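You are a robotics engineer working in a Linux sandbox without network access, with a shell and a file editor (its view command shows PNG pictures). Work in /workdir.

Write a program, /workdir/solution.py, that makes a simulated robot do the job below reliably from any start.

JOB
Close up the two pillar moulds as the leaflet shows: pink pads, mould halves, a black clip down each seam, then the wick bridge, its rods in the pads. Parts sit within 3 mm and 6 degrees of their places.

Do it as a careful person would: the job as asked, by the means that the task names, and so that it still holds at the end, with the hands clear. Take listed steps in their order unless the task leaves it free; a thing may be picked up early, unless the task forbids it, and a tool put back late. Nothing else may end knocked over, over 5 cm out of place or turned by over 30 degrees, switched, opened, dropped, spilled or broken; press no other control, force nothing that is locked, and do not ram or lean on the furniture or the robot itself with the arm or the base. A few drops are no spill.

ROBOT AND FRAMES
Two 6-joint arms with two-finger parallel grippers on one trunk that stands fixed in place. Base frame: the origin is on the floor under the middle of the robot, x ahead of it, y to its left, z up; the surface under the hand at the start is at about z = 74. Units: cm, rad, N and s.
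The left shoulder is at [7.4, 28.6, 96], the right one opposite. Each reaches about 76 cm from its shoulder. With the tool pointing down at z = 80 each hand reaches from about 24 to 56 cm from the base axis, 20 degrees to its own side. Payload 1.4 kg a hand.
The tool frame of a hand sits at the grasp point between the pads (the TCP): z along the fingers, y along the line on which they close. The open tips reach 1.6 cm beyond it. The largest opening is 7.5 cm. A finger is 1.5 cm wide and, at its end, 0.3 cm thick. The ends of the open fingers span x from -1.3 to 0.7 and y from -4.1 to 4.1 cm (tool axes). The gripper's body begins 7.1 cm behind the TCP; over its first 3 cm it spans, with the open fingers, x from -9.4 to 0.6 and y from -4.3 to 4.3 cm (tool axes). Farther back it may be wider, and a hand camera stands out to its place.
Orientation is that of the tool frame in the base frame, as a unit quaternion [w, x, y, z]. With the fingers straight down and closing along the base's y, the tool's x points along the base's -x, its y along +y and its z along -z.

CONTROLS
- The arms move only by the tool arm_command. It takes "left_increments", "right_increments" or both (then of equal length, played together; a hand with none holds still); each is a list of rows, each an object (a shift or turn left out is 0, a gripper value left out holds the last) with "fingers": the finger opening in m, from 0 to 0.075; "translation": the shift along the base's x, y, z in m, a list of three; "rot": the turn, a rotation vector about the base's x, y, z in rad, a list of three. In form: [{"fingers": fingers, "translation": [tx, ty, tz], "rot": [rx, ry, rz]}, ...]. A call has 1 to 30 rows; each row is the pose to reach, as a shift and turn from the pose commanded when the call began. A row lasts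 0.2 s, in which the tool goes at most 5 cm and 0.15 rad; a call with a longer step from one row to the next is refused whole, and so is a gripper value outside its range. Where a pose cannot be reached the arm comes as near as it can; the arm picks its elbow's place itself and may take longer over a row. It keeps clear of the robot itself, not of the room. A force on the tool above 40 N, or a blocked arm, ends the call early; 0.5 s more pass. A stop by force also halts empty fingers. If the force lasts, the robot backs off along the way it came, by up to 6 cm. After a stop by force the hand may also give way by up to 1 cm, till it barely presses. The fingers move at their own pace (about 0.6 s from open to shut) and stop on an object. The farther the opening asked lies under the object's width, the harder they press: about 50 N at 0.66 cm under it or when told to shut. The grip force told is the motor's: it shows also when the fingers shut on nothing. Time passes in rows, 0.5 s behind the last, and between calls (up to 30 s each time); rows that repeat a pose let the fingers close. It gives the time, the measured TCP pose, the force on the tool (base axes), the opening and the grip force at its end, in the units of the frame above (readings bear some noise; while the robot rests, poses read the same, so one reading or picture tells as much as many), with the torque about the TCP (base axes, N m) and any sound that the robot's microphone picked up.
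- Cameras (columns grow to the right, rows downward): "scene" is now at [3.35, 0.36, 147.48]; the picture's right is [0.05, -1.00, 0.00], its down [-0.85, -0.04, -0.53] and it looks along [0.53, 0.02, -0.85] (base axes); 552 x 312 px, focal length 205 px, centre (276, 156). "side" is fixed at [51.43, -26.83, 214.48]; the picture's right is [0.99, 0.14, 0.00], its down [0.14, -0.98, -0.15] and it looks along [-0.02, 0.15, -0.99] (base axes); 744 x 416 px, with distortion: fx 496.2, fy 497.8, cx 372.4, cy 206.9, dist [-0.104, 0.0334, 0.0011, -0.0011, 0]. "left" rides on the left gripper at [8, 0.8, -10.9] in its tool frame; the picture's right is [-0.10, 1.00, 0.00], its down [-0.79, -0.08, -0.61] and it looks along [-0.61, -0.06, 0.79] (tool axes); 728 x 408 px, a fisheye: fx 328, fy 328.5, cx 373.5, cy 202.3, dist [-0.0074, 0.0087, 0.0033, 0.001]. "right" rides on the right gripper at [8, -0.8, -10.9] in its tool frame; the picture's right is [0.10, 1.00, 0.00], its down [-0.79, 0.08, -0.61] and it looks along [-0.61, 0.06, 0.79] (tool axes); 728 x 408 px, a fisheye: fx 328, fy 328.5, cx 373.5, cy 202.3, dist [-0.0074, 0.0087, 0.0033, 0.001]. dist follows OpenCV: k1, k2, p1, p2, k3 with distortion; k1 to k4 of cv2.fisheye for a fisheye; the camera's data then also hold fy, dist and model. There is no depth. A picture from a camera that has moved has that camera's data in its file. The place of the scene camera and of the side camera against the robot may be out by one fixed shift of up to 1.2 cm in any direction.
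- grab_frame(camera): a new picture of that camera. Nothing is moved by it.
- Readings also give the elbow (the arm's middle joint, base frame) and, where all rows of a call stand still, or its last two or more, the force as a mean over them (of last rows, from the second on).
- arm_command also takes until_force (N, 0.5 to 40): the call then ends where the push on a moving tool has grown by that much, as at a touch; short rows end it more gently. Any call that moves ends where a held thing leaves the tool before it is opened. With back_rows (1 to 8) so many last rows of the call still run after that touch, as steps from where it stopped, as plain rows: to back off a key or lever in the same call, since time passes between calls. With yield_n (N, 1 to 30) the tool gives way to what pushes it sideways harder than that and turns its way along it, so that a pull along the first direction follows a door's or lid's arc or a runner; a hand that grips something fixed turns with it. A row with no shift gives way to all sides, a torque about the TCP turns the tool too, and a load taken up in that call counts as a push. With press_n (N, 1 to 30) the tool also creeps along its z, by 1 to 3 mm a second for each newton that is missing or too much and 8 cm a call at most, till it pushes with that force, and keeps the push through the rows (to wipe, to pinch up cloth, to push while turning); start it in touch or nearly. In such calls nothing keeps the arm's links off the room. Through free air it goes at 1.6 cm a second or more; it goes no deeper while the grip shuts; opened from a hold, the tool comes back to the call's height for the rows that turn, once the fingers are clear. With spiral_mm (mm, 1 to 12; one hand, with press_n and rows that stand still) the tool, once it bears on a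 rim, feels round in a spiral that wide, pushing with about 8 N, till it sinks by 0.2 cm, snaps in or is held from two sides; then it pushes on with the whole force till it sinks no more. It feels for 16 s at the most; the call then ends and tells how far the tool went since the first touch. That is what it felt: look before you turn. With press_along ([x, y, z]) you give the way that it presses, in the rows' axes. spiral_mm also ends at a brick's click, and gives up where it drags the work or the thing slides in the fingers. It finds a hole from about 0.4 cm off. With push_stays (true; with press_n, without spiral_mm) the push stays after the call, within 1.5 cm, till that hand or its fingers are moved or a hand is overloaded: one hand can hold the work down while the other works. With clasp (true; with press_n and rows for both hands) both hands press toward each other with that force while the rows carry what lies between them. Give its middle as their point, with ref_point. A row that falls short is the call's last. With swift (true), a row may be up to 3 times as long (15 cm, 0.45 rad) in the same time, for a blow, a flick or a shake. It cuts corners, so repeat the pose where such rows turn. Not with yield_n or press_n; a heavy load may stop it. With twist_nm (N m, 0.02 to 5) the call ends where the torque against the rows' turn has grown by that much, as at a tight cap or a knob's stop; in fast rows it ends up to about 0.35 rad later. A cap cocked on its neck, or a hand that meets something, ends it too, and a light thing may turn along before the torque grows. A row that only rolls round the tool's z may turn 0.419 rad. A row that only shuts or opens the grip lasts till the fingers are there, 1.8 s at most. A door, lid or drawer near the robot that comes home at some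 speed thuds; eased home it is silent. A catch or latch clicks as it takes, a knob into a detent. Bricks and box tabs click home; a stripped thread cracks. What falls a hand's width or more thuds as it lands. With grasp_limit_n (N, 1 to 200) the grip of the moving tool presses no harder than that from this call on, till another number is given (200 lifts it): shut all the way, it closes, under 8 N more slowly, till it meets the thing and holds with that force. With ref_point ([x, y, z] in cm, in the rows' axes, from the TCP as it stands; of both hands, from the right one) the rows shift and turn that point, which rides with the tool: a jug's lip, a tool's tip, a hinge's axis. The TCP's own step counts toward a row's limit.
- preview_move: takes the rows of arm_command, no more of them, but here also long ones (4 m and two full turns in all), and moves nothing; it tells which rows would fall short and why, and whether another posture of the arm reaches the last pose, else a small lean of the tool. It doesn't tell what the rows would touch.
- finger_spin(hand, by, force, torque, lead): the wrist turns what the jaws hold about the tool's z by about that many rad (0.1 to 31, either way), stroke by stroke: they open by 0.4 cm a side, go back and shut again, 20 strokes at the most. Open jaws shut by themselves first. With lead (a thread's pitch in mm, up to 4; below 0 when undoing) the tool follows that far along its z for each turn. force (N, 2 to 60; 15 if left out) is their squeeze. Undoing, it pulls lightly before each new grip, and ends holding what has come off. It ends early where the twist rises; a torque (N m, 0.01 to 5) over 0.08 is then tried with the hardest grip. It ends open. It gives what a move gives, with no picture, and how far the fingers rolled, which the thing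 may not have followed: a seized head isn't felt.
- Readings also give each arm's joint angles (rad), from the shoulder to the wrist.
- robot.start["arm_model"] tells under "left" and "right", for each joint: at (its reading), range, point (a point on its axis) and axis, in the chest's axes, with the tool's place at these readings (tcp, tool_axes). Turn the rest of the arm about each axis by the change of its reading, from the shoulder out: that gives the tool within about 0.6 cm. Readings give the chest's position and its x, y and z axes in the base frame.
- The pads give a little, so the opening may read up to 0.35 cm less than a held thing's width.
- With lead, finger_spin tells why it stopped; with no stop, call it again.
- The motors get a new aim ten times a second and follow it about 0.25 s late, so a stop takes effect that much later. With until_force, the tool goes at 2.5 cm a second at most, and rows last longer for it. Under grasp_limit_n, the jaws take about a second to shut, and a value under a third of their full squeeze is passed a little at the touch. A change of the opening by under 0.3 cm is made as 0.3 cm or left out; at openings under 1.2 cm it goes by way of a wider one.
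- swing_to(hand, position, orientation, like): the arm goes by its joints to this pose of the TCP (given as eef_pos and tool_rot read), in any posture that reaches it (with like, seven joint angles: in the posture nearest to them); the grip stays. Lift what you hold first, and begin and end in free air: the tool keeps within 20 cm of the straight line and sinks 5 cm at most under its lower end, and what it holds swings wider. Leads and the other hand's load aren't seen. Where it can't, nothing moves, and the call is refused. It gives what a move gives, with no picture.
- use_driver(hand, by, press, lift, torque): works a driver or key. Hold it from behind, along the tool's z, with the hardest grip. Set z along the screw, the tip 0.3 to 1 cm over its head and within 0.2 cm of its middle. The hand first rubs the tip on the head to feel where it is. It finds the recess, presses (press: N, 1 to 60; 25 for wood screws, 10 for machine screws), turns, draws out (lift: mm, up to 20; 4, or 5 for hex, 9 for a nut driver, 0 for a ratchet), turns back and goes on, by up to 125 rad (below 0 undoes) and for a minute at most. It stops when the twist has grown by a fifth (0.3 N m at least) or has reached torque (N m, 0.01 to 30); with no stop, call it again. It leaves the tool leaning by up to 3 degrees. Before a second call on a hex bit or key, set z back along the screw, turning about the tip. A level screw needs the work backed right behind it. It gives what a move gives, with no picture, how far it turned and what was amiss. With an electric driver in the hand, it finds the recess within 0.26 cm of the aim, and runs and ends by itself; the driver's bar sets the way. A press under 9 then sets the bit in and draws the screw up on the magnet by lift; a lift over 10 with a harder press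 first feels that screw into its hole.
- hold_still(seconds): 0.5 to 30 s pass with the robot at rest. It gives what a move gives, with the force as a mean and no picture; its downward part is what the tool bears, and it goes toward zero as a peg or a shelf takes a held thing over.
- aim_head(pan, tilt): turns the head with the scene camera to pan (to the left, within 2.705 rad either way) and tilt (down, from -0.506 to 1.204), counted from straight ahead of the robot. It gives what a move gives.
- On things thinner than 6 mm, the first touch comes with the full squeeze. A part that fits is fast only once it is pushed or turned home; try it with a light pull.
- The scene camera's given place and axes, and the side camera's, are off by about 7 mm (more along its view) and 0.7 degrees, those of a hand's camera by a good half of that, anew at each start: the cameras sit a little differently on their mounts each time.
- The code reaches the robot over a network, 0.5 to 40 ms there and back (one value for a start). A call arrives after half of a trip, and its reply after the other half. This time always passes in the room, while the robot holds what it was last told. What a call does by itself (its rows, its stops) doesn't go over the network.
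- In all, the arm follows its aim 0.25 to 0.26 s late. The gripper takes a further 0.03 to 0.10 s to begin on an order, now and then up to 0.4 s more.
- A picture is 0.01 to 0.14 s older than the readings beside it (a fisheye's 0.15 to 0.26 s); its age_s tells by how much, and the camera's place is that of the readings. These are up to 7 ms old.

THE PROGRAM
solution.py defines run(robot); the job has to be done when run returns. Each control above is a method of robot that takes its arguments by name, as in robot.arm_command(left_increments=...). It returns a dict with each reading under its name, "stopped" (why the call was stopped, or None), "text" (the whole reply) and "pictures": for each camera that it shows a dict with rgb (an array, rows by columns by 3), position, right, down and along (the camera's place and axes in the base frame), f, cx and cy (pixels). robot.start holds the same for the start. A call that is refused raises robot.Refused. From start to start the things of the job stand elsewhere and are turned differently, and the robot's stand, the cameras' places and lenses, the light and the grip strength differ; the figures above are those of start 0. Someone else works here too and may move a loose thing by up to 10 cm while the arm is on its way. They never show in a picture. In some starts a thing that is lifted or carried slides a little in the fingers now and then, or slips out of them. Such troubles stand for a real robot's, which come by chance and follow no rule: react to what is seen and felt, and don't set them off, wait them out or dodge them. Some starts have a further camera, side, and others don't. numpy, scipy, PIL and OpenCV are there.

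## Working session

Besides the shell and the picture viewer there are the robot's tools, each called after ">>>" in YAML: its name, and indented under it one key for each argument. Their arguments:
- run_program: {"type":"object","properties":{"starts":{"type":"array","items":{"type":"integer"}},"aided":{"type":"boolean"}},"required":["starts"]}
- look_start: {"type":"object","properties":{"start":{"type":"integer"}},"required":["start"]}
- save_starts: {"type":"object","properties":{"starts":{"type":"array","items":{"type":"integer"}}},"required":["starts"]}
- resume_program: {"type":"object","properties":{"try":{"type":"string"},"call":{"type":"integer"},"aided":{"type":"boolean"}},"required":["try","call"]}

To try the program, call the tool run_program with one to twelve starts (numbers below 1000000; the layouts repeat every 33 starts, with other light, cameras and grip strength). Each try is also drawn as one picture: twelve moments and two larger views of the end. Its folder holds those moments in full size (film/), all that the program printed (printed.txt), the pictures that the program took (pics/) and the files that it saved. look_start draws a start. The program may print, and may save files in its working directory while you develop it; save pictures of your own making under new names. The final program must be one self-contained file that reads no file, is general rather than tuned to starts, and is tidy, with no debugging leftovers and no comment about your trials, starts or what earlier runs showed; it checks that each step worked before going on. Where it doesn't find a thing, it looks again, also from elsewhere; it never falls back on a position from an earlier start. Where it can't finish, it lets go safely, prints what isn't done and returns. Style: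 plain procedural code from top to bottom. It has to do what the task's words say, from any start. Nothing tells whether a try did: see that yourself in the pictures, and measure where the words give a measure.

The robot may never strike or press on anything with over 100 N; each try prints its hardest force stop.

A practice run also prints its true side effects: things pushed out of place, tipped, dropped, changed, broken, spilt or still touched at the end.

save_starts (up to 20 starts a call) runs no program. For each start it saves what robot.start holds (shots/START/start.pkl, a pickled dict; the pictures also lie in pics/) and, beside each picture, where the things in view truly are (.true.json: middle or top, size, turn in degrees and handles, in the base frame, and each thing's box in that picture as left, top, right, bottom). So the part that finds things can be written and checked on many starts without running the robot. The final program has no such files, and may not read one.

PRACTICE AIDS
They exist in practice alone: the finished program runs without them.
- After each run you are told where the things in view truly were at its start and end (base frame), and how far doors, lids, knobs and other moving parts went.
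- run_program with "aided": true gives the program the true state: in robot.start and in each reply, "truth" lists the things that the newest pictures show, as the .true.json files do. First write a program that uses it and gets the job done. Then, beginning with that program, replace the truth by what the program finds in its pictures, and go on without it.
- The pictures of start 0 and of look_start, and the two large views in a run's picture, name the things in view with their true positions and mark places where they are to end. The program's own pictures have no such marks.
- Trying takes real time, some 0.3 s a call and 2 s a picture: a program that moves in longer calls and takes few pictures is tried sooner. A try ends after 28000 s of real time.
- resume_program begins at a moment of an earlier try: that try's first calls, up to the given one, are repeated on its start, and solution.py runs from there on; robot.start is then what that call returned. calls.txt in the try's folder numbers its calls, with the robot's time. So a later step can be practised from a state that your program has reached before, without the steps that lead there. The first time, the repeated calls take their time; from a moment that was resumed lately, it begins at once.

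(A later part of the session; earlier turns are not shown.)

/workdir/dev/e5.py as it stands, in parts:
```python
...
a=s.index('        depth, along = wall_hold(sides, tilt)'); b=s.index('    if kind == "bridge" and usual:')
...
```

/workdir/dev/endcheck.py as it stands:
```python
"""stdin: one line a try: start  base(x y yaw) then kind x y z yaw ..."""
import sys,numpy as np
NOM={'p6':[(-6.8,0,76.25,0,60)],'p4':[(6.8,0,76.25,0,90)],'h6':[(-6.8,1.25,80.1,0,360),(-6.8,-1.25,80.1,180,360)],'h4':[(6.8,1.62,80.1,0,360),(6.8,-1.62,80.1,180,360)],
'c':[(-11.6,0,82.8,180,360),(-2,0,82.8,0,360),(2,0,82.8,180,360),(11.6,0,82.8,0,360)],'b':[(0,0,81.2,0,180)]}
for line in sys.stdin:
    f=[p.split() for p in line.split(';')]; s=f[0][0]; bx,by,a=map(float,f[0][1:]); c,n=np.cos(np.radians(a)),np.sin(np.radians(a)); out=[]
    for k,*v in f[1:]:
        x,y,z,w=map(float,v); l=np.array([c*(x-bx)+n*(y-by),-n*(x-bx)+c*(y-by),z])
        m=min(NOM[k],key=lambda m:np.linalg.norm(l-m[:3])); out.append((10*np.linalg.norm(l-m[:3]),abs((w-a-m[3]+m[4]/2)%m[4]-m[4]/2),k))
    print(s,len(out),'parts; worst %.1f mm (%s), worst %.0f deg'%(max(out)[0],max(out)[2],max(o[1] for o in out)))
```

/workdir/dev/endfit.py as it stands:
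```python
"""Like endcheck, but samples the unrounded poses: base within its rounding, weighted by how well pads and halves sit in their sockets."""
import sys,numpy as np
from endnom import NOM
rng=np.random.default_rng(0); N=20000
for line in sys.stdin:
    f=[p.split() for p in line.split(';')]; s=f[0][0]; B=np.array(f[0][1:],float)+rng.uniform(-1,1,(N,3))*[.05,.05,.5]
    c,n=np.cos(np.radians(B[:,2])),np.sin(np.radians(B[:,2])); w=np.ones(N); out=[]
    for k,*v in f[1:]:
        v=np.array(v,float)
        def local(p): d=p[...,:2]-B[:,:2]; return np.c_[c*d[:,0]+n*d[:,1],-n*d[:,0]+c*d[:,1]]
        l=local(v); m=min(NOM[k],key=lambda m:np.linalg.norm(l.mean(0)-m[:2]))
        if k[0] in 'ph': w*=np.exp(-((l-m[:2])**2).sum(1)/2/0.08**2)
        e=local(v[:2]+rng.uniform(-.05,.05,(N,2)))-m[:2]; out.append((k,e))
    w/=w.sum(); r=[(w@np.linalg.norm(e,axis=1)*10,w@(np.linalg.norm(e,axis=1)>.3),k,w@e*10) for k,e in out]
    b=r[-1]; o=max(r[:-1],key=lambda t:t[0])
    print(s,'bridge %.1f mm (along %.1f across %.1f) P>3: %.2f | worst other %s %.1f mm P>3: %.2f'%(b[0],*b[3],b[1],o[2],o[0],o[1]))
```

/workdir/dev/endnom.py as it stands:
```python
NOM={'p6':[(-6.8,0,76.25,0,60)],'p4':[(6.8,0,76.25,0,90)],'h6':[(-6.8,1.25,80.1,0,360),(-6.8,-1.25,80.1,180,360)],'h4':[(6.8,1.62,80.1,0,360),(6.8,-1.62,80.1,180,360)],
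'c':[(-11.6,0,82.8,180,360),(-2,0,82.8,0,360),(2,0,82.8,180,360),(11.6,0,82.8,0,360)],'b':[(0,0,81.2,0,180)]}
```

>>> run_program:
  starts: [171,172,173,174,175,176,177,178,179,180,181,182]

```text
start 171: the program ran to its end; ended at 601 s after 407 calls; force stops 0; side effects: none; picture: runs/033_start171/film.png
truly, at the start (base frame, cm): pillar mould base middle [46.8, 10.6, 75.2], turned 3.0 degrees; six-sided floor pad middle [39.0, 25.5, 75.2], turned 55.0 degrees; six-sided mould half middle [38.4, 39.9, 78.5], turned -144.0 degrees; six-sided mould half middle [61.8, 26.6, 78.5], turned 35.0 degrees; square floor pad middle [61.7, -22.2, 75.2], turned -86.0 degrees; square mould half middle [35.1, -13.4, 78.5], turned 53.0 degrees; square mould half middle [55.3, -13.6, 78.5], turned 0.0 degrees; seam clip middle [44.8, -42.2, 76.2], turned 111.0 degrees; seam clip middle [46.3, -8.4, 76.2], turned -82.0 degrees; seam clip middle [40.3, -29.6, 76.2], turned 146.0 degrees; seam clip middle [32.6, -24.2, 76.2], turned 8.0 degrees; wick bridge middle [54.0, 47.3, 79.7], turned -4.0 degrees; rod block middle [54.0, 47.1, 76.0], turned -4.0 degrees
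truly, at the end (base frame, cm): pillar mould base middle [46.8, 10.6, 75.2], turned 3.0 degrees; six-sided floor pad middle [40.0, 10.2, 76.2], turned 3.0 degrees; six-sided mould half middle [40.0, 9.0, 80.1], turned -177.0 degrees; six-sided mould half middle [39.9, 11.5, 80.1], turned 3.0 degrees; square floor pad middle [53.6, 10.9, 76.2], turned -87.0 degrees; square mould half middle [53.7, 9.3, 80.1], turned -177.0 degrees; square mould half middle [53.5, 12.6, 80.1], turned 3.0 degrees; seam clip middle [58.5, 11.2, 82.8], turned 3.0 degrees; seam clip middle [44.8, 10.4, 82.8], turned 3.0 degrees; seam clip middle [35.2, 10.0, 82.8], turned -177.0 degrees; seam clip middle [48.9, 10.7, 82.8], turned -177.0 degrees; wick bridge middle [46.9, 10.6, 81.2], turned 3.0 degrees; rod block middle [54.0, 47.1, 76.0], turned -4.0 degrees
Both moulds are closed up.

start 172: the program ran to its end; ended at 594 s after 400 calls; force stops 0; side effects: none; picture: runs/033_start172/film.png
truly, at the start (base frame, cm): pillar mould base middle [49.6, -10.0, 75.2], turned -178.0 degrees; six-sided floor pad middle [59.4, 20.8, 75.2], turned -143.0 degrees; six-sided mould half middle [59.3, 5.5, 78.5], turned -76.0 degrees; six-sided mould half middle [47.8, 3.2, 78.5], turned -67.0 degrees; square floor pad middle [72.8, -14.2, 75.2], turned 46.0 degrees; square mould half middle [40.3, -51.5, 78.5], turned 149.0 degrees; square mould half middle [57.0, -23.7, 78.5], turned 63.0 degrees; seam clip middle [58.5, -42.4, 76.2], turned -176.0 degrees; seam clip middle [46.8, -21.5, 76.2], turned -128.0 degrees; seam clip middle [52.8, -39.6, 76.2], turned -120.0 degrees; seam clip middle [56.5, -34.4, 76.2], turned -99.0 degrees; wick bridge middle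 [62.1, 36.3, 79.7], turned -5.0 degrees
truly, at the end (base frame, cm): pillar mould base middle [49.6, -10.0, 75.2], turned -178.0 degrees; six-sided floor pad middle [56.3, -9.8, 76.2], turned 61.0 degrees; six-sided mould half middle [56.4, -11.1, 80.1], turned -179.0 degrees; six-sided mould half middle [56.3, -8.6, 80.1], turned 1.0 degrees; square floor pad middle [42.8, -10.2, 76.2], turned 92.0 degrees; square mould half middle [42.7, -8.5, 80.1], turned 1.0 degrees; square mould half middle [42.8, -11.8, 80.1], turned -179.0 degrees; seam clip middle [38.0, -10.3, 82.8], turned -179.0 degrees; seam clip middle [51.6, -10.0, 82.8], turned -179.0 degrees; seam clip middle [61.2, -9.7, 82.8], turned 2.0 degrees; seam clip middle [47.5, -10.1, 82.8], turned 1.0 degrees; wick bridge middle [49.6, -10.0, 81.2], turned 1.0 degrees
Both moulds are closed up.

start 173: the program ran to its end; ended at 718 s after 485 calls; force stops 0; side effects: none; picture: runs/033_start173/film.png
truly, at the start (base frame, cm): pillar mould base middle [48.6, 6.1, 75.2], turned -172.0 degrees; six-sided floor pad middle [53.7, 27.7, 75.2], turned 179.0 degrees; six-sided mould half middle [71.4, 16.6, 78.5], turned -67.0 degrees; six-sided mould half middle [48.0, 20.3, 78.5], turned 161.0 degrees; square floor pad middle [42.5, -11.4, 75.2], turned 179.0 degrees; square mould half middle [56.4, -20.6, 78.5], turned 3.0 degrees; square mould half middle [68.1, -1.6, 78.5], turned 108.0 degrees; seam clip middle [47.3, -5.5, 76.2], turned -100.0 degrees; seam clip middle [60.4, -9.9, 76.2], turned 23.0 degrees; seam clip middle [42.7, -19.5, 76.2], turned -151.0 degrees; seam clip middle [56.1, -35.3, 76.2], turned -78.0 degrees; wick bridge middle [54.6, 48.8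, 79.7], turned 7.0 degrees; rod block middle [54.6, 48.7, 76.0], turned 7.0 degrees
truly, at the end (base frame, cm): pillar mould base middle [48.6, 6.1, 75.2], turned -172.0 degrees; six-sided floor pad middle [55.3, 7.0, 76.2], turned -172.0 degrees; six-sided mould half middle [55.2, 8.3, 80.1], turned 8.0 degrees; six-sided mould half middle [55.5, 5.7, 80.1], turned -172.0 degrees; square floor pad middle [41.9, 5.1, 76.2], turned -172.0 degrees; square mould half middle [41.7, 6.8, 80.1], turned 8.0 degrees; square mould half middle [42.1, 3.5, 80.1], turned -172.0 degrees; seam clip middle [50.6, 6.3, 82.8], turned -172.0 degrees; seam clip middle [46.7, 5.8, 82.8], turned 8.0 degrees; seam clip middle [60.1, 7.6, 82.8], turned 8.0 degrees; seam clip middle [37.2, 4.4, 82.8], turned -172.0 degrees; wick bridge middle [48.6, 5.9, 81.2], turned 8.0 degrees; rod block middle [54.5, 48.6, 76.0], turned 7.0 degrees
six-sided pad: something has been moved
rear square half: the hand meets something
Both moulds are closed up.

start 174: the program ran to its end; ended at 531 s after 348 calls; force stops 0; side effects: none; picture: runs/033_start174/film.png
truly, at the start (base frame, cm): pillar mould base middle [37.7, 5.9, 75.2], turned -83.0 degrees; six-sided floor pad middle [52.4, 39.3, 75.2], turned 32.0 degrees; six-sided mould half middle [34.7, 54.6, 78.5], turned -55.0 degrees; six-sided mould half middle [36.3, 27.0, 78.5], turned -24.0 degrees; square floor pad middle [24.8, -12.8, 75.2], turned -98.0 degrees; square mould half middle [52.4, 18.6, 78.5], turned -147.0 degrees; square mould half middle [25.3, -30.2, 78.5], turned 99.0 degrees; seam clip middle [34.2, -42.0, 76.2], turned -2.0 degrees; seam clip middle [49.8, -5.3, 76.2], turned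 -52.0 degrees; seam clip middle [45.7, -31.8, 76.2], turned -69.0 degrees; seam clip middle [38.6, -14.5, 76.2], turned -129.0 degrees; wick bridge middle [29.7, 40.2, 79.7], turned 12.0 degrees; rod block middle [29.7, 40.1, 76.0], turned 12.0 degrees; yellow square pillar middle [74.0, -24.0, 77.6], turned -39.0 degrees
truly, at the end (base frame, cm): pillar mould base middle [37.7, 5.9, 75.2], turned -83.0 degrees; six-sided floor pad middle [36.8, 12.6, 76.2], turned -83.0 degrees; six-sided mould half middle [35.6, 12.5, 80.1], turned 96.0 degrees; six-sided mould half middle [38.1, 12.8, 80.1], turned -84.0 degrees; square floor pad middle [38.5, -0.9, 76.2], turned 97.0 degrees; square mould half middle [40.2, -0.7, 80.1], turned -83.0 degrees; square mould half middle [37.0, -1.1, 80.1], turned 97.0 degrees; seam clip middle [39.3, -5.6, 82.8], turned -83.0 degrees; seam clip middle [37.5, 7.8, 82.8], turned -84.0 degrees; seam clip middle [36.4, 17.4, 82.8], turned 97.0 degrees; seam clip middle [38.0, 3.8, 82.8], turned 97.0 degrees; wick bridge middle [37.7, 5.8, 81.2], turned -83.0 degrees; rod block middle [29.7, 40.1, 76.0], turned 12.0 degrees
Both moulds are closed up.

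start 175: the program ran to its end; ended at 691 s after 444 calls; force stops 0; side effects: none; picture: runs/033_start175/film.png
truly, at the start (base frame, cm): pillar mould base middle [50.8, 8.6, 75.2], turned -75.0 degrees; six-sided floor pad middle [23.9, 41.4, 75.2], turned -141.0 degrees; six-sided mould half middle [31.5, 19.1, 78.5], turned 172.0 degrees; six-sided mould half middle [48.0, 30.8, 78.5], turned -7.0 degrees; square floor pad middle [29.1, 3.0, 75.2], turned -147.0 degrees; square mould half middle [36.6, -12.3, 78.5], turned 167.0 degrees; square mould half middle [54.9, -18.6, 78.5], turned 128.0 degrees; seam clip middle [41.9, -33.4, 76.2], turned 80.0 degrees; seam clip middle [28.7, -10.2, 76.2], turned 150.0 degrees; seam clip middle [63.1, -24.5, 76.2], turned 35.0 degrees; seam clip middle [27.0, -19.3, 76.2], turned -165.0 degrees; wick bridge middle [41.4, 41.1, 79.7], turned -24.0 degrees; rod block middle [41.3, 41.0, 76.0], turned -24.0 degrees
truly, at the end (base frame, cm): pillar mould base middle [50.8, 8.6, 75.2], turned -75.0 degrees; six-sided floor pad middle [49.0, 15.2, 76.2], turned -136.0 degrees; six-sided mould half middle [47.8, 14.9, 80.1], turned 104.0 degrees; six-sided mould half middle [50.2, 15.5, 80.1], turned -76.0 degrees; square mould half middle [50.9, 1.6, 80.1], turned 105.0 degrees; square mould half middle [54.1, 2.4, 80.1], turned -75.0 degrees; seam clip middle [53.8, -2.6, 82.8], turned -75.0 degrees; seam clip middle [50.2, 10.6, 82.8], turned -75.0 degrees; seam clip middle [47.8, 19.9, 82.8], turned 105.0 degrees; seam clip middle [51.3, 6.6, 82.8], turned 105.0 degrees; wick bridge middle [50.8, 8.5, 81.2], turned -75.0 degrees; rod block middle [41.3, 41.0, 76.0], turned -24.0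 degrees
Both moulds are closed up.

start 176: the program ran to its end; ended at 537 s after 352 calls; force stops 0; side effects: none; picture: runs/033_start176/film.png
truly, at the start (base frame, cm): pillar mould base middle [37.3, -3.3, 75.2], turned -82.0 degrees; six-sided floor pad middle [24.2, 19.4, 75.2], turned 22.0 degrees; six-sided mould half middle [21.2, 0.4, 78.5], turned 35.0 degrees; six-sided mould half middle [37.1, 19.5, 78.5], turned -167.0 degrees; square floor pad middle [44.0, -23.6, 75.2], turned 139.0 degrees; square mould half middle [23.9, -22.7, 78.5], turned 70.0 degrees; square mould half middle [46.8, -43.6, 78.5], turned -163.0 degrees; seam clip middle [18.0, -29.0, 76.2], turned -83.0 degrees; seam clip middle [26.8, -34.3, 76.2], turned 156.0 degrees; seam clip middle [32.5, -24.2, 76.2], turned -35.0 degrees; seam clip middle [52.9, -29.1, 76.2], turned -69.0 degrees; wick bridge middle [43.5, 38.0, 79.7], turned -32.0 degrees; leaflet middle [64.9, 2.1, 87.3], turned -84.0 degrees; yellow square pillar middle [69.0, -34.0, 77.6], turned -39.0 degrees; blue square pillar middle [69.0, -42.5, 77.6], turned -22.0 degrees; rod block middle [43.4, 37.9, 76.0], turned -32.0 degrees
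truly, at the end (base frame, cm): pillar mould base middle [37.3, -3.3, 75.2], turned -82.0 degrees; six-sided floor pad middle [36.3, 3.4, 76.2], turned -142.0 degrees; six-sided mould half middle [37.5, 3.6, 80.1], turned -82.0 degrees; six-sided mould half middle [35.1, 3.2, 80.1], turned 98.0 degrees; square floor pad middle [38.2, -10.1, 76.2], turned -172.0 degrees; square mould half middle [39.9, -9.9, 80.1], turned -82.0 degrees; square mould half middle [36.6, -10.3, 80.1], turned 98.0 degrees; seam clip middle [35.7, 8.2, 82.8], turned 98.0 degrees; seam clip middle [39.0, -14.9, 82.8], turned -82.0 degrees; seam clip middle [37.0, -1.3, 82.8], turned -82.0 degrees; seam clip middle [37.6, -5.4, 82.8], turned 97.0 degrees; wick bridge middle [37.3, -3.3, 81.2], turned -82.0 degrees; rod block middle [43.4, 37.9, 76.0], turned -32.0 degrees
Both moulds are closed up.

start 177: the program ran to its end; ended at 648 s after 419 calls; force stops 0; side effects: none; picture: runs/033_start177/film.png
truly, at the start (base frame, cm): pillar mould base middle [36.6, 9.7, 75.2], turned 47.0 degrees; six-sided floor pad middle [42.7, 32.0, 75.2], turned 159.0 degrees; six-sided mould half middle [61.8, 25.1, 78.5], turned 42.0 degrees; six-sided mould half middle [57.1, 10.9, 78.5], turned -70.0 degrees; square floor pad middle [29.2, -13.0, 75.2], turned 71.0 degrees; square mould half middle [49.1, -10.6, 78.5], turned 85.0 degrees; square mould half middle [52.1, -19.7, 78.5], turned 11.0 degrees; seam clip middle [44.6, -29.0, 76.2], turned 112.0 degrees; seam clip middle [39.4, -27.0, 76.2], turned -46.0 degrees; seam clip middle [53.8, -37.8, 76.2], turned -68.0 degrees; seam clip middle [52.8, -0.4, 76.2], turned -171.0 degrees; wick bridge middle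 [41.1, 46.4, 79.7], turned 9.0 degrees; rod block middle [41.2, 46.3, 76.0], turned 9.0 degrees
truly, at the end (base frame, cm): pillar mould base middle [36.6, 9.7, 75.2], turned 47.0 degrees; six-sided floor pad middle [31.9, 4.7, 76.2], turned 107.0 degrees; six-sided mould half middle [32.8, 3.9, 80.1], turned -133.0 degrees; six-sided mould half middle [31.0, 5.6, 80.1], turned 47.0 degrees; square floor pad middle [41.2, 14.6, 76.2], turned -43.0 degrees; square mould half middle [40.1, 15.8, 80.1], turned 46.0 degrees; square mould half middle [42.5, 13.5, 80.1], turned -133.0 degrees; seam clip middle [44.6, 18.1, 82.8], turned 48.0 degrees; seam clip middle [35.2, 8.3, 82.8], turned 47.0 degrees; seam clip middle [37.9, 11.1, 82.8], turned -133.0 degrees; seam clip middle [28.6, 1.2, 82.8], turned -133.0 degrees; wick bridge middle [36.5, 9.7, 81.2], turned -134.0 degrees; rod block middle [41.1, 46.3, 76.0], turned 9.0 degrees
front six-sided half: the hand meets something
front six-sided half: the hand meets something
Both moulds are closed up.

start 178: the program ran to its end; ended at 783 s after 501 calls; force stops 0; side effects: none; picture: runs/033_start178/film.png
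truly, at the start (base frame, cm): pillar mould base middle [42.6, -4.6, 75.2], turned 35.0 degrees; six-sided floor pad middle [43.1, 12.7, 75.2], turned 107.0 degrees; six-sided mould half middle [53.3, 15.7, 78.5], turned -162.0 degrees; six-sided mould half middle [53.0, 30.8, 78.5], turned 42.0 degrees; square floor pad middle [41.6, -36.0, 75.2], turned 85.0 degrees; square mould half middle [40.5, -23.7, 78.5], turned -176.0 degrees; square mould half middle [63.6, -35.1, 78.5], turned 48.0 degrees; seam clip middle [29.9, -28.6, 76.2], turned 166.0 degrees; seam clip middle [29.2, -56.7, 76.2], turned -178.0 degrees; seam clip middle [52.5, -25.9, 76.2], turned -154.0 degrees; seam clip middle [47.4, -42.0, 76.2], turned -59.0 degrees; wick bridge middle [34.3, 29.7, 79.7], turned 20.0 degrees; rod block middle [34.3, 29.6, 76.0], turned 20.0 degrees
truly, at the end (base frame, cm): pillar mould base middle [42.6, -4.6, 75.2], turned 35.0 degrees; six-sided floor pad middle [37.0, -8.5, 76.2], turned 95.0 degrees; six-sided mould half middle [36.3, -7.4, 80.1], turned 35.0 degrees; six-sided mould half middle [37.7, -9.5, 80.1], turned -145.0 degrees; square floor pad middle [48.2, -0.7, 76.2], turned 125.0 degrees; square mould half middle [47.3, 0.6, 80.1], turned 35.0 degrees; square mould half middle [49.1, -2.0, 80.1], turned -145.0 degrees; seam clip middle [44.4, -3.5, 82.8], turned -145.0 degrees; seam clip middle [52.2, 2.1, 82.8], turned 35.0 degrees; seam clip middle [41.0, -5.7, 82.8], turned 35.0 degrees; seam clip middle [33.0, -11.2, 82.8], turned -145.0 degrees; wick bridge middle [42.6, -4.6, 81.2], turned -145.0 degrees; rod block middle [34.3, 29.6, 76.0], turned 20.0 degrees
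wick bridge: stopped in row 6 (left hand): the held thing left the tool; the commanded pose is now the measured one
wick bridge: the part slipped out of the fingers
Both moulds are closed up.

start 179: the program ran to its end; ended at 529 s after 337 calls; force stops 0; side effects: none; picture: runs/033_start179/film.png
truly, at the start (base frame, cm): pillar mould base middle [35.0, 7.3, 75.2], turned 131.0 degrees; six-sided floor pad middle [27.1, 26.0, 75.2], turned 60.0 degrees; six-sided mould half middle [52.7, 9.3, 78.5], turned -112.0 degrees; six-sided mould half middle [50.5, 31.9, 78.5], turned 121.0 degrees; square floor pad middle [53.0, -17.4, 75.2], turned 160.0 degrees; square mould half middle [36.1, -15.9, 78.5], turned 36.0 degrees; square mould half middle [24.2, -25.3, 78.5], turned 164.0 degrees; seam clip middle [51.3, -4.7, 76.2], turned 115.0 degrees; seam clip middle [45.1, -31.7, 76.2], turned -6.0 degrees; seam clip middle [50.9, 1.0, 76.2], turned -175.0 degrees; seam clip middle [36.9, -22.8, 76.2], turned 166.0 degrees; wick bridge middle [44.1, 41.6, 79.7], turned -2.0 degrees; rod block middle [44.1, 41.5, 76.0], turned -2.0 degrees; leaflet middle [68.8, 3.5, 87.3], turned -91.0 degrees
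truly, at the end (base frame, cm): pillar mould base middle [35.0, 7.3, 75.2], turned 131.0 degrees; six-sided mould half middle [38.6, 1.3, 80.1], turned 131.0 degrees; six-sided mould half middle [40.4, 3.0, 80.1], turned -49.0 degrees; square floor pad middle [30.5, 12.3, 76.2], turned -139.0 degrees; square mould half middle [29.3, 11.3, 80.1], turned 132.0 degrees; square mould half middle [31.8, 13.4, 80.1], turned -48.0 degrees; seam clip middle [27.4, 16.0, 82.8], turned 130.0 degrees; seam clip middle [42.7, -1.5, 82.8], turned -49.0 degrees; seam clip middle [36.3, 5.6, 82.8], turned 131.0 degrees; seam clip middle [33.7, 8.7, 82.8], turned -49.0 degrees; wick bridge middle [35.0, 7.2, 81.2], turned -49.0 degrees; rod block middle [44.1, 41.5, 76.0], turned -2.0 degrees
square pad: stopped in row 9 (right hand): the held thing left the tool; the commanded pose is now the measured one
square pad: the part slipped out of the fingers
Both moulds are closed up.

start 180: the program ran to its end; ended at 566 s after 387 calls; force stops 0; side effects: none; picture: runs/033_start180/film.png
truly, at the start (base frame, cm): pillar mould base middle [33.5, -5.5, 75.2], turned -97.0 degrees; six-sided floor pad middle [47.0, 21.8, 75.2], turned -173.0 degrees; six-sided mould half middle [54.6, 7.1, 78.5], turned 74.0 degrees; six-sided mould half middle [36.5, 23.3, 78.5], turned 166.0 degrees; square floor pad middle [47.3, 9.2, 75.2], turned -7.0 degrees; square mould half middle [59.4, -30.9, 78.5], turned -24.0 degrees; square mould half middle [38.5, -33.7, 78.5], turned -178.0 degrees; seam clip middle [26.5, -50.5, 76.2], turned -134.0 degrees; seam clip middle [28.2, -30.8, 76.2], turned 8.0 degrees; seam clip middle [55.5, -5.9, 76.2], turned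 61.0 degrees; seam clip middle [42.5, -22.6, 76.2], turned -68.0 degrees; wick bridge middle [41.3, 35.1, 79.7], turned 25.0 degrees; rod block middle [41.4, 35.0, 76.0], turned 25.0 degrees; leaflet middle [70.1, 0.7, 87.3], turned -93.0 degrees
truly, at the end (base frame, cm): pillar mould base middle [33.5, -5.5, 75.2], turned -97.0 degrees; six-sided floor pad middle [34.4, 1.3, 76.2], turned 82.0 degrees; six-sided mould half middle [35.6, 1.1, 80.1], turned -98.0 degrees; six-sided mould half middle [33.1, 1.4, 80.1], turned 82.0 degrees; square floor pad middle [32.5, -12.3, 76.2], turned 173.0 degrees; square mould half middle [31.0, -12.1, 80.1], turned 83.0 degrees; square mould half middle [34.2, -12.5, 80.1], turned -97.0 degrees; seam clip middle [35.1, 6.1, 82.8], turned 82.0 degrees; seam clip middle [32.0, -17.0, 82.8], turned -97.0 degrees; seam clip middle [33.3, -7.5, 82.8], turned 82.0 degrees; seam clip middle [33.8, -3.5, 82.8], turned -100.0 degrees; wick bridge middle [33.5, -5.5, 81.2], turned -97.0 degrees; rod block middle [41.3, 35.0, 76.0], turned 25.0 degrees
Both moulds are closed up.

start 181: the program ran to its end; ended at 660 s after 427 calls; force stops 0; side effects: none; picture: runs/033_start181/film.png
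truly, at the start (base frame, cm): pillar mould base middle [47.2, 24.3, 75.2], turned -74.0 degrees; six-sided floor pad middle [30.9, 42.9, 75.2], turned -88.0 degrees; six-sided mould half middle [46.2, 45.5, 78.5], turned 154.0 degrees; six-sided mould half middle [62.0, 30.3, 78.5], turned -109.0 degrees; square floor pad middle [32.5, -12.1, 75.2], turned -66.0 degrees; square mould half middle [31.0, 24.6, 78.5], turned -125.0 degrees; square mould half middle [41.9, -25.9, 78.5], turned -44.0 degrees; seam clip middle [55.2, 5.8, 76.2], turned 110.0 degrees; seam clip middle [49.2, -6.2, 76.2], turned -33.0 degrees; seam clip middle [55.3, -9.0, 76.2], turned 68.0 degrees; seam clip middle [52.8, -14.0, 76.2], turned 128.0 degrees; wick bridge middle [49.9, 59.7, 79.7], turned -19.0 degrees
truly, at the end (base frame, cm): pillar mould base middle [47.2, 24.3, 75.2], turned -74.0 degrees; six-sided floor pad middle [45.3, 30.9, 76.2], turned 106.0 degrees; six-sided mould half middle [44.2, 30.5, 80.1], turned 106.0 degrees; six-sided mould half middle [46.6, 31.2, 80.1], turned -74.0 degrees; square floor pad middle [49.1, 17.8, 76.2], turned 106.0 degrees; square mould half middle [50.7, 18.2, 80.1], turned -74.0 degrees; square mould half middle [47.5, 17.3, 80.1], turned 106.0 degrees; seam clip middle [47.8, 22.3, 82.8], turned 106.0 degrees; seam clip middle [46.8, 26.2, 82.8], turned -74.0 degrees; seam clip middle [44.0, 35.5, 82.8], turned 106.0 degrees; seam clip middle [50.4, 13.1, 82.8], turned -74.0 degrees; wick bridge middle [47.2, 24.4, 81.3], turned -74.0 degrees; rod block middle [49.8, 59.5, 76.0], turned -19.0 degrees
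Both moulds are closed up.

start 182: the program ran to its end; ended at 580 s after 391 calls; force stops 0; side effects: none; picture: runs/033_start182/film.png
truly, at the start (base frame, cm): pillar mould base middle [44.9, -4.1, 75.2], turned 1.0 degrees; six-sided floor pad middle [53.4, 15.7, 75.2], turned -11.0 degrees; six-sided mould half middle [65.8, 8.4, 78.5], turned -70.0 degrees; six-sided mould half middle [53.4, 24.3, 78.5], turned 162.0 degrees; square floor pad middle [67.0, -19.9, 75.2], turned 157.0 degrees; square mould half middle [47.5, -27.3, 78.5], turned 110.0 degrees; square mould half middle [36.4, -38.3, 78.5], turned 143.0 degrees; seam clip middle [53.2, -25.8, 76.2], turned 89.0 degrees; seam clip middle [63.2, -28.8, 76.2], turned -25.0 degrees; seam clip middle [48.1, -13.5, 76.2], turned -69.0 degrees; seam clip middle [32.7, -27.8, 76.2], turned 85.0 degrees; wick bridge middle [51.7, 44.9, 79.7], turned 28.0 degrees
truly, at the end (base frame, cm): pillar mould base middle [44.9, -4.1, 75.2], turned 1.0 degrees; six-sided floor pad middle [38.1, -4.2, 76.2], turned 61.0 degrees; six-sided mould half middle [38.1, -3.0, 80.1], turned 1.0 degrees; six-sided mould half middle [38.2, -5.5, 80.1], turned -179.0 degrees; square floor pad middle [51.7, -4.1, 76.2], turned -179.0 degrees; square mould half middle [51.7, -2.4, 80.1], turned 1.0 degrees; square mould half middle [51.8, -5.7, 80.1], turned -179.0 degrees; seam clip middle [46.9, -4.1, 82.8], turned -179.0 degrees; seam clip middle [56.6, -4.0, 82.8], turned 0.0 degrees; seam clip middle [43.0, -4.2, 82.8], turned 1.0 degrees; seam clip middle [33.4, -4.3, 82.8], turned -179.0 degrees; wick bridge middle [45.1, -4.2, 81.2], turned 1.0 degrees; rod block middle [51.7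, 44.8, 76.0], turned 28.0 degrees
Both moulds are closed up.
```

```bash
cd /workdir/dev; cat > end033.txt <<'E'
171 46.8 10.6 3;p6 40.0 10.2 76.2 3;h6 40.0 9.0 80.1 -177;h6 39.9 11.5 80.1 3;p4 53.6 10.9 76.2 -87;h4 53.7 9.3 80.1 -177;h4 53.5 12.6 80.1 3;c 58.5 11.2 82.8 3;c 44.8 10.4 82.8 3;c 35.2 10.0 82.8 -177;c 48.9 10.7 82.8 -177;b 46.9 10.6 81.2 3
172 49.6 -10.0 -178;p6 56.3 -9.8 76.2 61;h6 56.4 -11.1 80.1 -179;h6 56.3 -8.6 80.1 1;p4 42.8 -10.2 76.2 92;h4 42.7 -8.5 80.1 1;h4 42.8 -11.8 80.1 -179;c 38.0 -10.3 82.8 -179;c 51.6 -10.0 82.8 -179;c 61.2 -9.7 82.8 2;c 47.5 -10.1 82.8 1;b 49.6 -10.0 81.2 1
173 48.6 6.1 -172;p6 55.3 7.0 76.2 -172;h6 55.2 8.3 80.1 8;h6 55.5 5.7 80.1 -172;p4 41.9 5.1 76.2 -172;h4 41.7 6.8 80.1 8;h4 42.1 3.5 80.1 -172;c 50.6 6.3 82.8 -172;c 46.7 5.8 82.8 8;c 60.1 7.6 82.8 8;c 37.2 4.4 82.8 -172;b 48.6 5.9 81.2 8
174 37.7 5.9 -83;p6 36.8 12.6 76.2 -83;h6 35.6 12.5 80.1 96;h6 38.1 12.8 80.1 -84;p4 38.5 -0.9 76.2 97;h4 40.2 -0.7 80.1 -83;h4 37.0 -1.1 80.1 97;c 39.3 -5.6 82.8 -83;c 37.5 7.8 82.8 -84;c 36.4 17.4 82.8 97;c 38.0 3.8 82.8 97;b 37.7 5.8 81.2 -83
175 50.8 8.6 -75;p6 49.0 15.2 76.2 -136;h6 47.8 14.9 80.1 104;h6 50.2 15.5 80.1 -76;h4 50.9 1.6 80.1 105;h4 54.1 2.4 80.1 -75;c 53.8 -2.6 82.8 -75;c 50.2 10.6 82.8 -75;c 47.8 19.9 82.8 105;c 51.3 6.6 82.8 105;b 50.8 8.5 81.2 -75
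176 37.3 -3.3 -82;p6 36.3 3.4 76.2 -142;h6 37.5 3.6 80.1 -82;h6 35.1 3.2 80.1 98;p4 38.2 -10.1 76.2 -172;h4 39.9 -9.9 80.1 -82;h4 36.6 -10.3 80.1 98;c 35.7 8.2 82.8 98;c 39.0 -14.9 82.8 -82;c 37.0 -1.3 82.8 -82;c 37.6 -5.4 82.8 97;b 37.3 -3.3 81.2 -82
177 36.6 9.7 47;p6 31.9 4.7 76.2 107;h6 32.8 3.9 80.1 -133;h6 31.0 5.6 80.1 47;p4 41.2 14.6 76.2 -43;h4 40.1 15.8 80.1 46;h4 42.5 13.5 80.1 -133;c 44.6 18.1 82.8 48;c 35.2 8.3 82.8 47;c 37.9 11.1 82.8 -133;c 28.6 1.2 82.8 -133;b 36.5 9.7 81.2 -134
178 42.6 -4.6 35;p6 37.0 -8.5 76.2 95;h6 36.3 -7.4 80.1 35;h6 37.7 -9.5 80.1 -145;p4 48.2 -0.7 76.2 125;h4 47.3 0.6 80.1 35;h4 49.1 -2.0 80.1 -145;c 44.4 -3.5 82.8 -145;c 52.2 2.1 82.8 35;c 41.0 -5.7 82.8 35;c 33.0 -11.2 82.8 -145;b 42.6 -4.6 81.2 -145
179 35.0 7.3 131;h6 38.6 1.3 80.1 131;h6 40.4 3.0 80.1 -49;p4 30.5 12.3 76.2 -139;h4 29.3 11.3 80.1 132;h4 31.8 13.4 80.1 -48;c 27.4 16.0 82.8 130;c 42.7 -1.5 82.8 -49;c 36.3 5.6 82.8 131;c 33.7 8.7 82.8 -49;b 35.0 7.2 81.2 -49
180 33.5 -5.5 -97;p6 34.4 1.3 76.2 82;h6 35.6 1.1 80.1 -98;h6 33.1 1.4 80.1 82;p4 32.5 -12.3 76.2 173;h4 31.0 -12.1 80.1 83;h4 34.2 -12.5 80.1 -97;c 35.1 6.1 82.8 82;c 32.0 -17.0 82.8 -97;c 33.3 -7.5 82.8 82;c 33.8 -3.5 82.8 -100;b 33.5 -5.5 81.2 -97
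181 47.2 24.3 -74;p6 45.3 30.9 76.2 106;h6 44.2 30.5 80.1 106;h6 46.6 31.2 80.1 -74;p4 49.1 17.8 76.2 106;h4 50.7 18.2 80.1 -74;h4 47.5 17.3 80.1 106;c 47.8 22.3 82.8 106;c 46.8 26.2 82.8 -74;c 44.0 35.5 82.8 106;c 50.4 13.1 82.8 -74;b 47.2 24.4 81.3 -74
182 44.9 -4.1 1;p6 38.1 -4.2 76.2 61;h6 38.1 -3.0 80.1 1;h6 38.2 -5.5 80.1 -179;p4 51.7 -4.1 76.2 -179;h4 51.7 -2.4 80.1 1;h4 51.8 -5.7 80.1 -179;c 46.9 -4.1 82.8 -179;c 56.6 -4.0 82.8 0;c 43.0 -4.2 82.8 1;c 33.4 -4.3 82.8 -179;b 45.1 -4.2 81.2 1
E
python endcheck.py < end033.txt; echo; python endfit.py < end033.txt; cat t_fin.py; python - <<'E'
import glob,cv2,numpy as np
rows=[]
for s in (175,179):
    f=sorted(glob.glob(f'/workdir/runs/033_start{s}/pics/*.png')); f=[x for x in f if 'left' in x or 'right' in x]
    sel=[f[-7],f[-1]]; print(sel)
    im=[cv2.imread(x) for x in sel]
    for i,x in zip(im,sel): cv2.putText(i,f'{s} '+x.split('/')[-1],(5,20),0,0.6,(0,255,255),1)
    rows.append(np.hstack(im))
cv2.imwrite('/workdir/v/a.png',np.vstack(rows))
E
```

```text
171 11 parts; worst 1.2 mm (c), worst 0 deg
172 11 parts; worst 1.3 mm (h4), worst 1 deg
173 11 parts; worst 2.0 mm (b), worst 0 deg
174 11 parts; worst 1.9 mm (c), worst 1 deg
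175 10 parts; worst 1.1 mm (c), worst 1 deg
176 11 parts; worst 1.4 mm (c), worst 1 deg
177 11 parts; worst 1.2 mm (c), worst 1 deg
178 11 parts; worst 1.7 mm (c), worst 0 deg
179 10 parts; worst 1.9 mm (c), worst 1 deg
180 11 parts; worst 2.1 mm (c), worst 3 deg
181 11 parts; worst 1.5 mm (c), worst 0 deg
182 11 parts; worst 2.2 mm (b), worst 1 deg

171 bridge 1.2 mm (along 1.1 across 0.0) P>3: 0.00 | worst other c 1.4 mm P>3: 0.00
172 bridge 0.5 mm (along -0.2 across 0.0) P>3: 0.00 | worst other c 0.9 mm P>3: 0.00
173 bridge 1.9 mm (along 0.3 across 1.8) P>3: 0.00 | worst other c 1.3 mm P>3: 0.00
174 bridge 0.9 mm (along 0.8 across -0.1) P>3: 0.00 | worst other c 1.6 mm P>3: 0.00
175 bridge 1.1 mm (along 1.1 across -0.1) P>3: 0.00 | worst other c 1.0 mm P>3: 0.00
176 bridge 0.5 mm (along -0.2 across 0.2) P>3: 0.00 | worst other c 1.4 mm P>3: 0.00
177 bridge 1.0 mm (along -0.6 across 0.7) P>3: 0.00 | worst other h4 0.9 mm P>3: 0.00
178 bridge 0.5 mm (along -0.1 across -0.1) P>3: 0.00 | worst other c 1.7 mm P>3: 0.00
179 bridge 0.8 mm (along -0.5 across 0.6) P>3: 0.00 | worst other c 1.8 mm P>3: 0.00
180 bridge 0.5 mm (along -0.1 across 0.2) P>3: 0.00 | worst other c 1.8 mm P>3: 0.00
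181 bridge 1.0 mm (along -0.9 across 0.1) P>3: 0.00 | worst other c 1.4 mm P>3: 0.00
182 bridge 2.0 mm (along 1.8 across -0.8) P>3: 0.00 | worst other c 1.1 mm P>3: 0.00
import sys; A=sys.argv[1:]; sys.argv=sys.argv[:1]
exec(open('/workdir/dev/h.py').read()); QUIET[0]=True
import os
START=pickle.load(open('/workdir/shots/0/start.pkl','rb'))
class R: start=START
def files(run): return sorted((f for f in glob.glob(f'/workdir/runs/{runname(run)}/pics/*.png') if '/000_' not in f),key=lambda f:int(os.path.basename(f).split('_')[0]))
def load(f):
    p=json.load(open(f[:-4]+'.json')); p['rgb']=cv2.imread(f)[:,:,::-1].copy(); return p
def stage(S,n):
    set_up(R); L=layout(S)
    for k in ('base','block'): set_loose(WORLD[k],[T for kk,T in L if kk==k][0],spread(.05,.01,.05,.3))
    for name in list(SEATS)[:n]: seat_it(name)
def seat_it(name):
    k,seat=SEATS[name]; b=next(b for b in things('lost','stored') if b['kind'].endswith(k)); b['kind']=k
    attach(b,place(WORLD['base'])@seat,SEAT_PLAY*4,WORLD['base'],'seated'); b['seat']=name
def search(view): return []
def show(f,opening=None):
    cam=f.split('_')[-1][:-4]; p=load(f)
    if cam in SIDE:
        e=WORLD['eyes'][cam]; j=solve_arm(cam,given_pose(p)@inverse(e['mount']))[0]; allow_for_motion(e,j,joint_effects(cam,j))
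        if opening is not None: WORLD['arms'][cam]['fingers']['opening']=opening
    return take_in(cam,p)
def report(i,names):
    for b in things('seated'):
        if any(n in b['seat'] for n in names) and b['seen']>8:
            m=pose(shape_of(b)['middle']); print('  ',i,b['seat'],(step_between(b['rest']@m,b['T']@m)*np.repeat([10,1/DEG],3)).round(1),b['seen'],round(b['agrees'],2))
if __name__=='__main__':
    F=files('030:146'); ims=[]
    for i,n,op in ((95,6,1.4),(119,8,2.8),(120,8,3.7),(132,9,2.8),(133,9,3.7),(148,10,2.8),(149,10,3.6),(161,11,2.7)):
        stage(146,n)
        for _ in range(3): v=show(F[i],op)
        print(i,os.path.basename(F[i]),round(WORLD['base']['agrees'],2)); report(i,['six-sided half',"six-sided mould"]); ims.append(draw(v,1,text=str(i)))
    cv2.imwrite('/workdir/v/a.png',np.vstack([np.hstack(ims[i:i+2]) for i in range(0,8,2)]))
['/workdir/runs/033_start175/pics/476_left.png', '/workdir/runs/033_start175/pics/491_left.png']
['/workdir/runs/033_start179/pics/362_left.png', '/workdir/runs/033_start179/pics/377_left.png']
```

View /workdir/v/a.png

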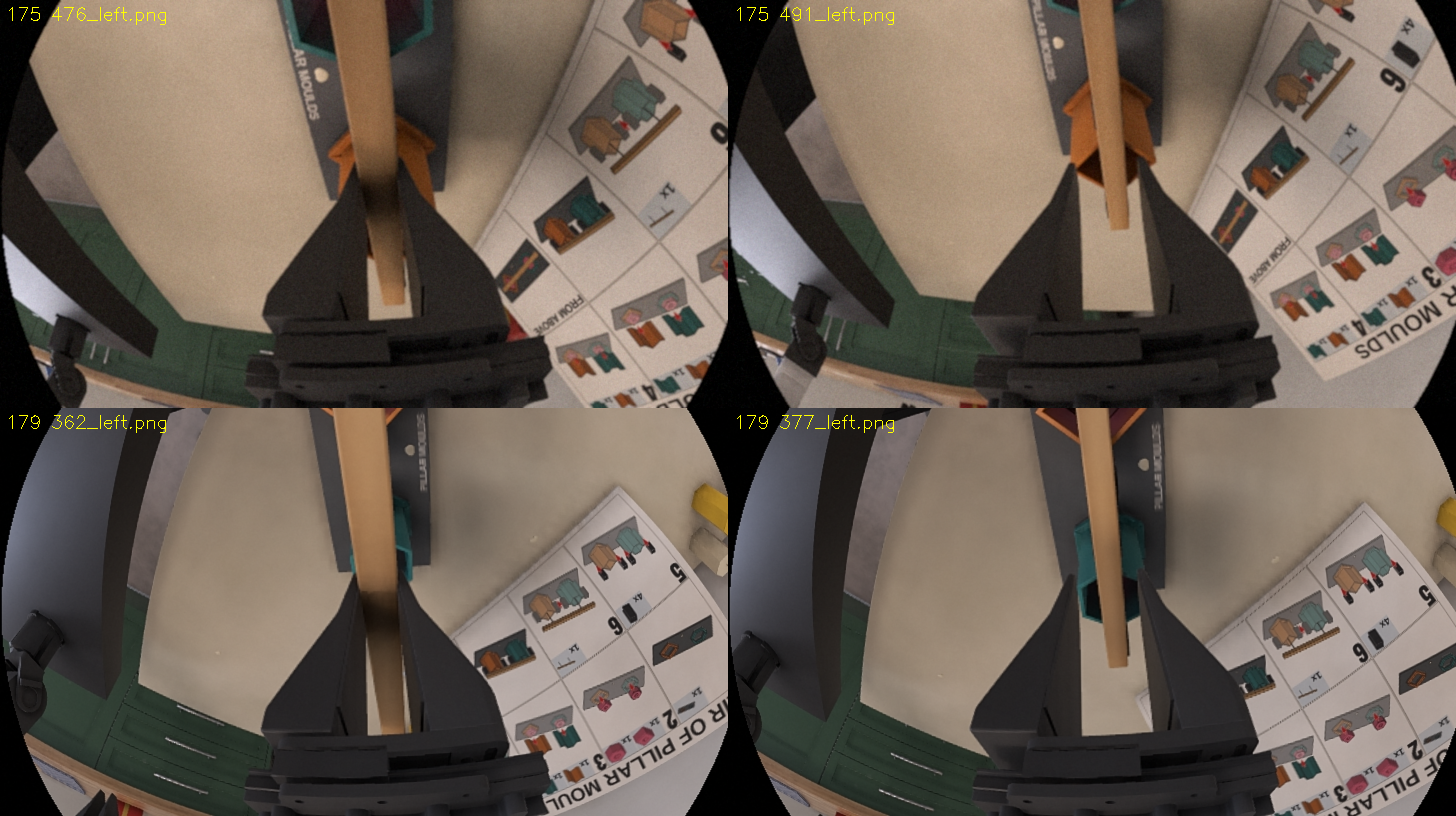

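```bash
cd /workdir/dev; python - <<'E'
import glob,cv2,numpy as np,os
rows=[]
for s,idx in ((175,range(40,76,3)),(179,range(30,66,3))):
    f=sorted((x for x in glob.glob(f'/workdir/runs/033_start{s}/pics/*.png') if '/000_' not in x),key=lambda f:int(os.path.basename(f).split('_')[0]))
    im=[]
    for i in idx:
        a=cv2.resize(cv2.imread(f[i]),(364,204),interpolation=cv2.INTER_AREA); cv2.putText(a,f'{s} {i}',(5,20),0,0.6,(0,255,255),2); im.append(a)
    rows+=[np.hstack(im[k:k+4]) for k in (0,4,8)]
cv2.imwrite('/workdir/v/a.png',np.vstack(rows))
E
```

```text
(no output)
```

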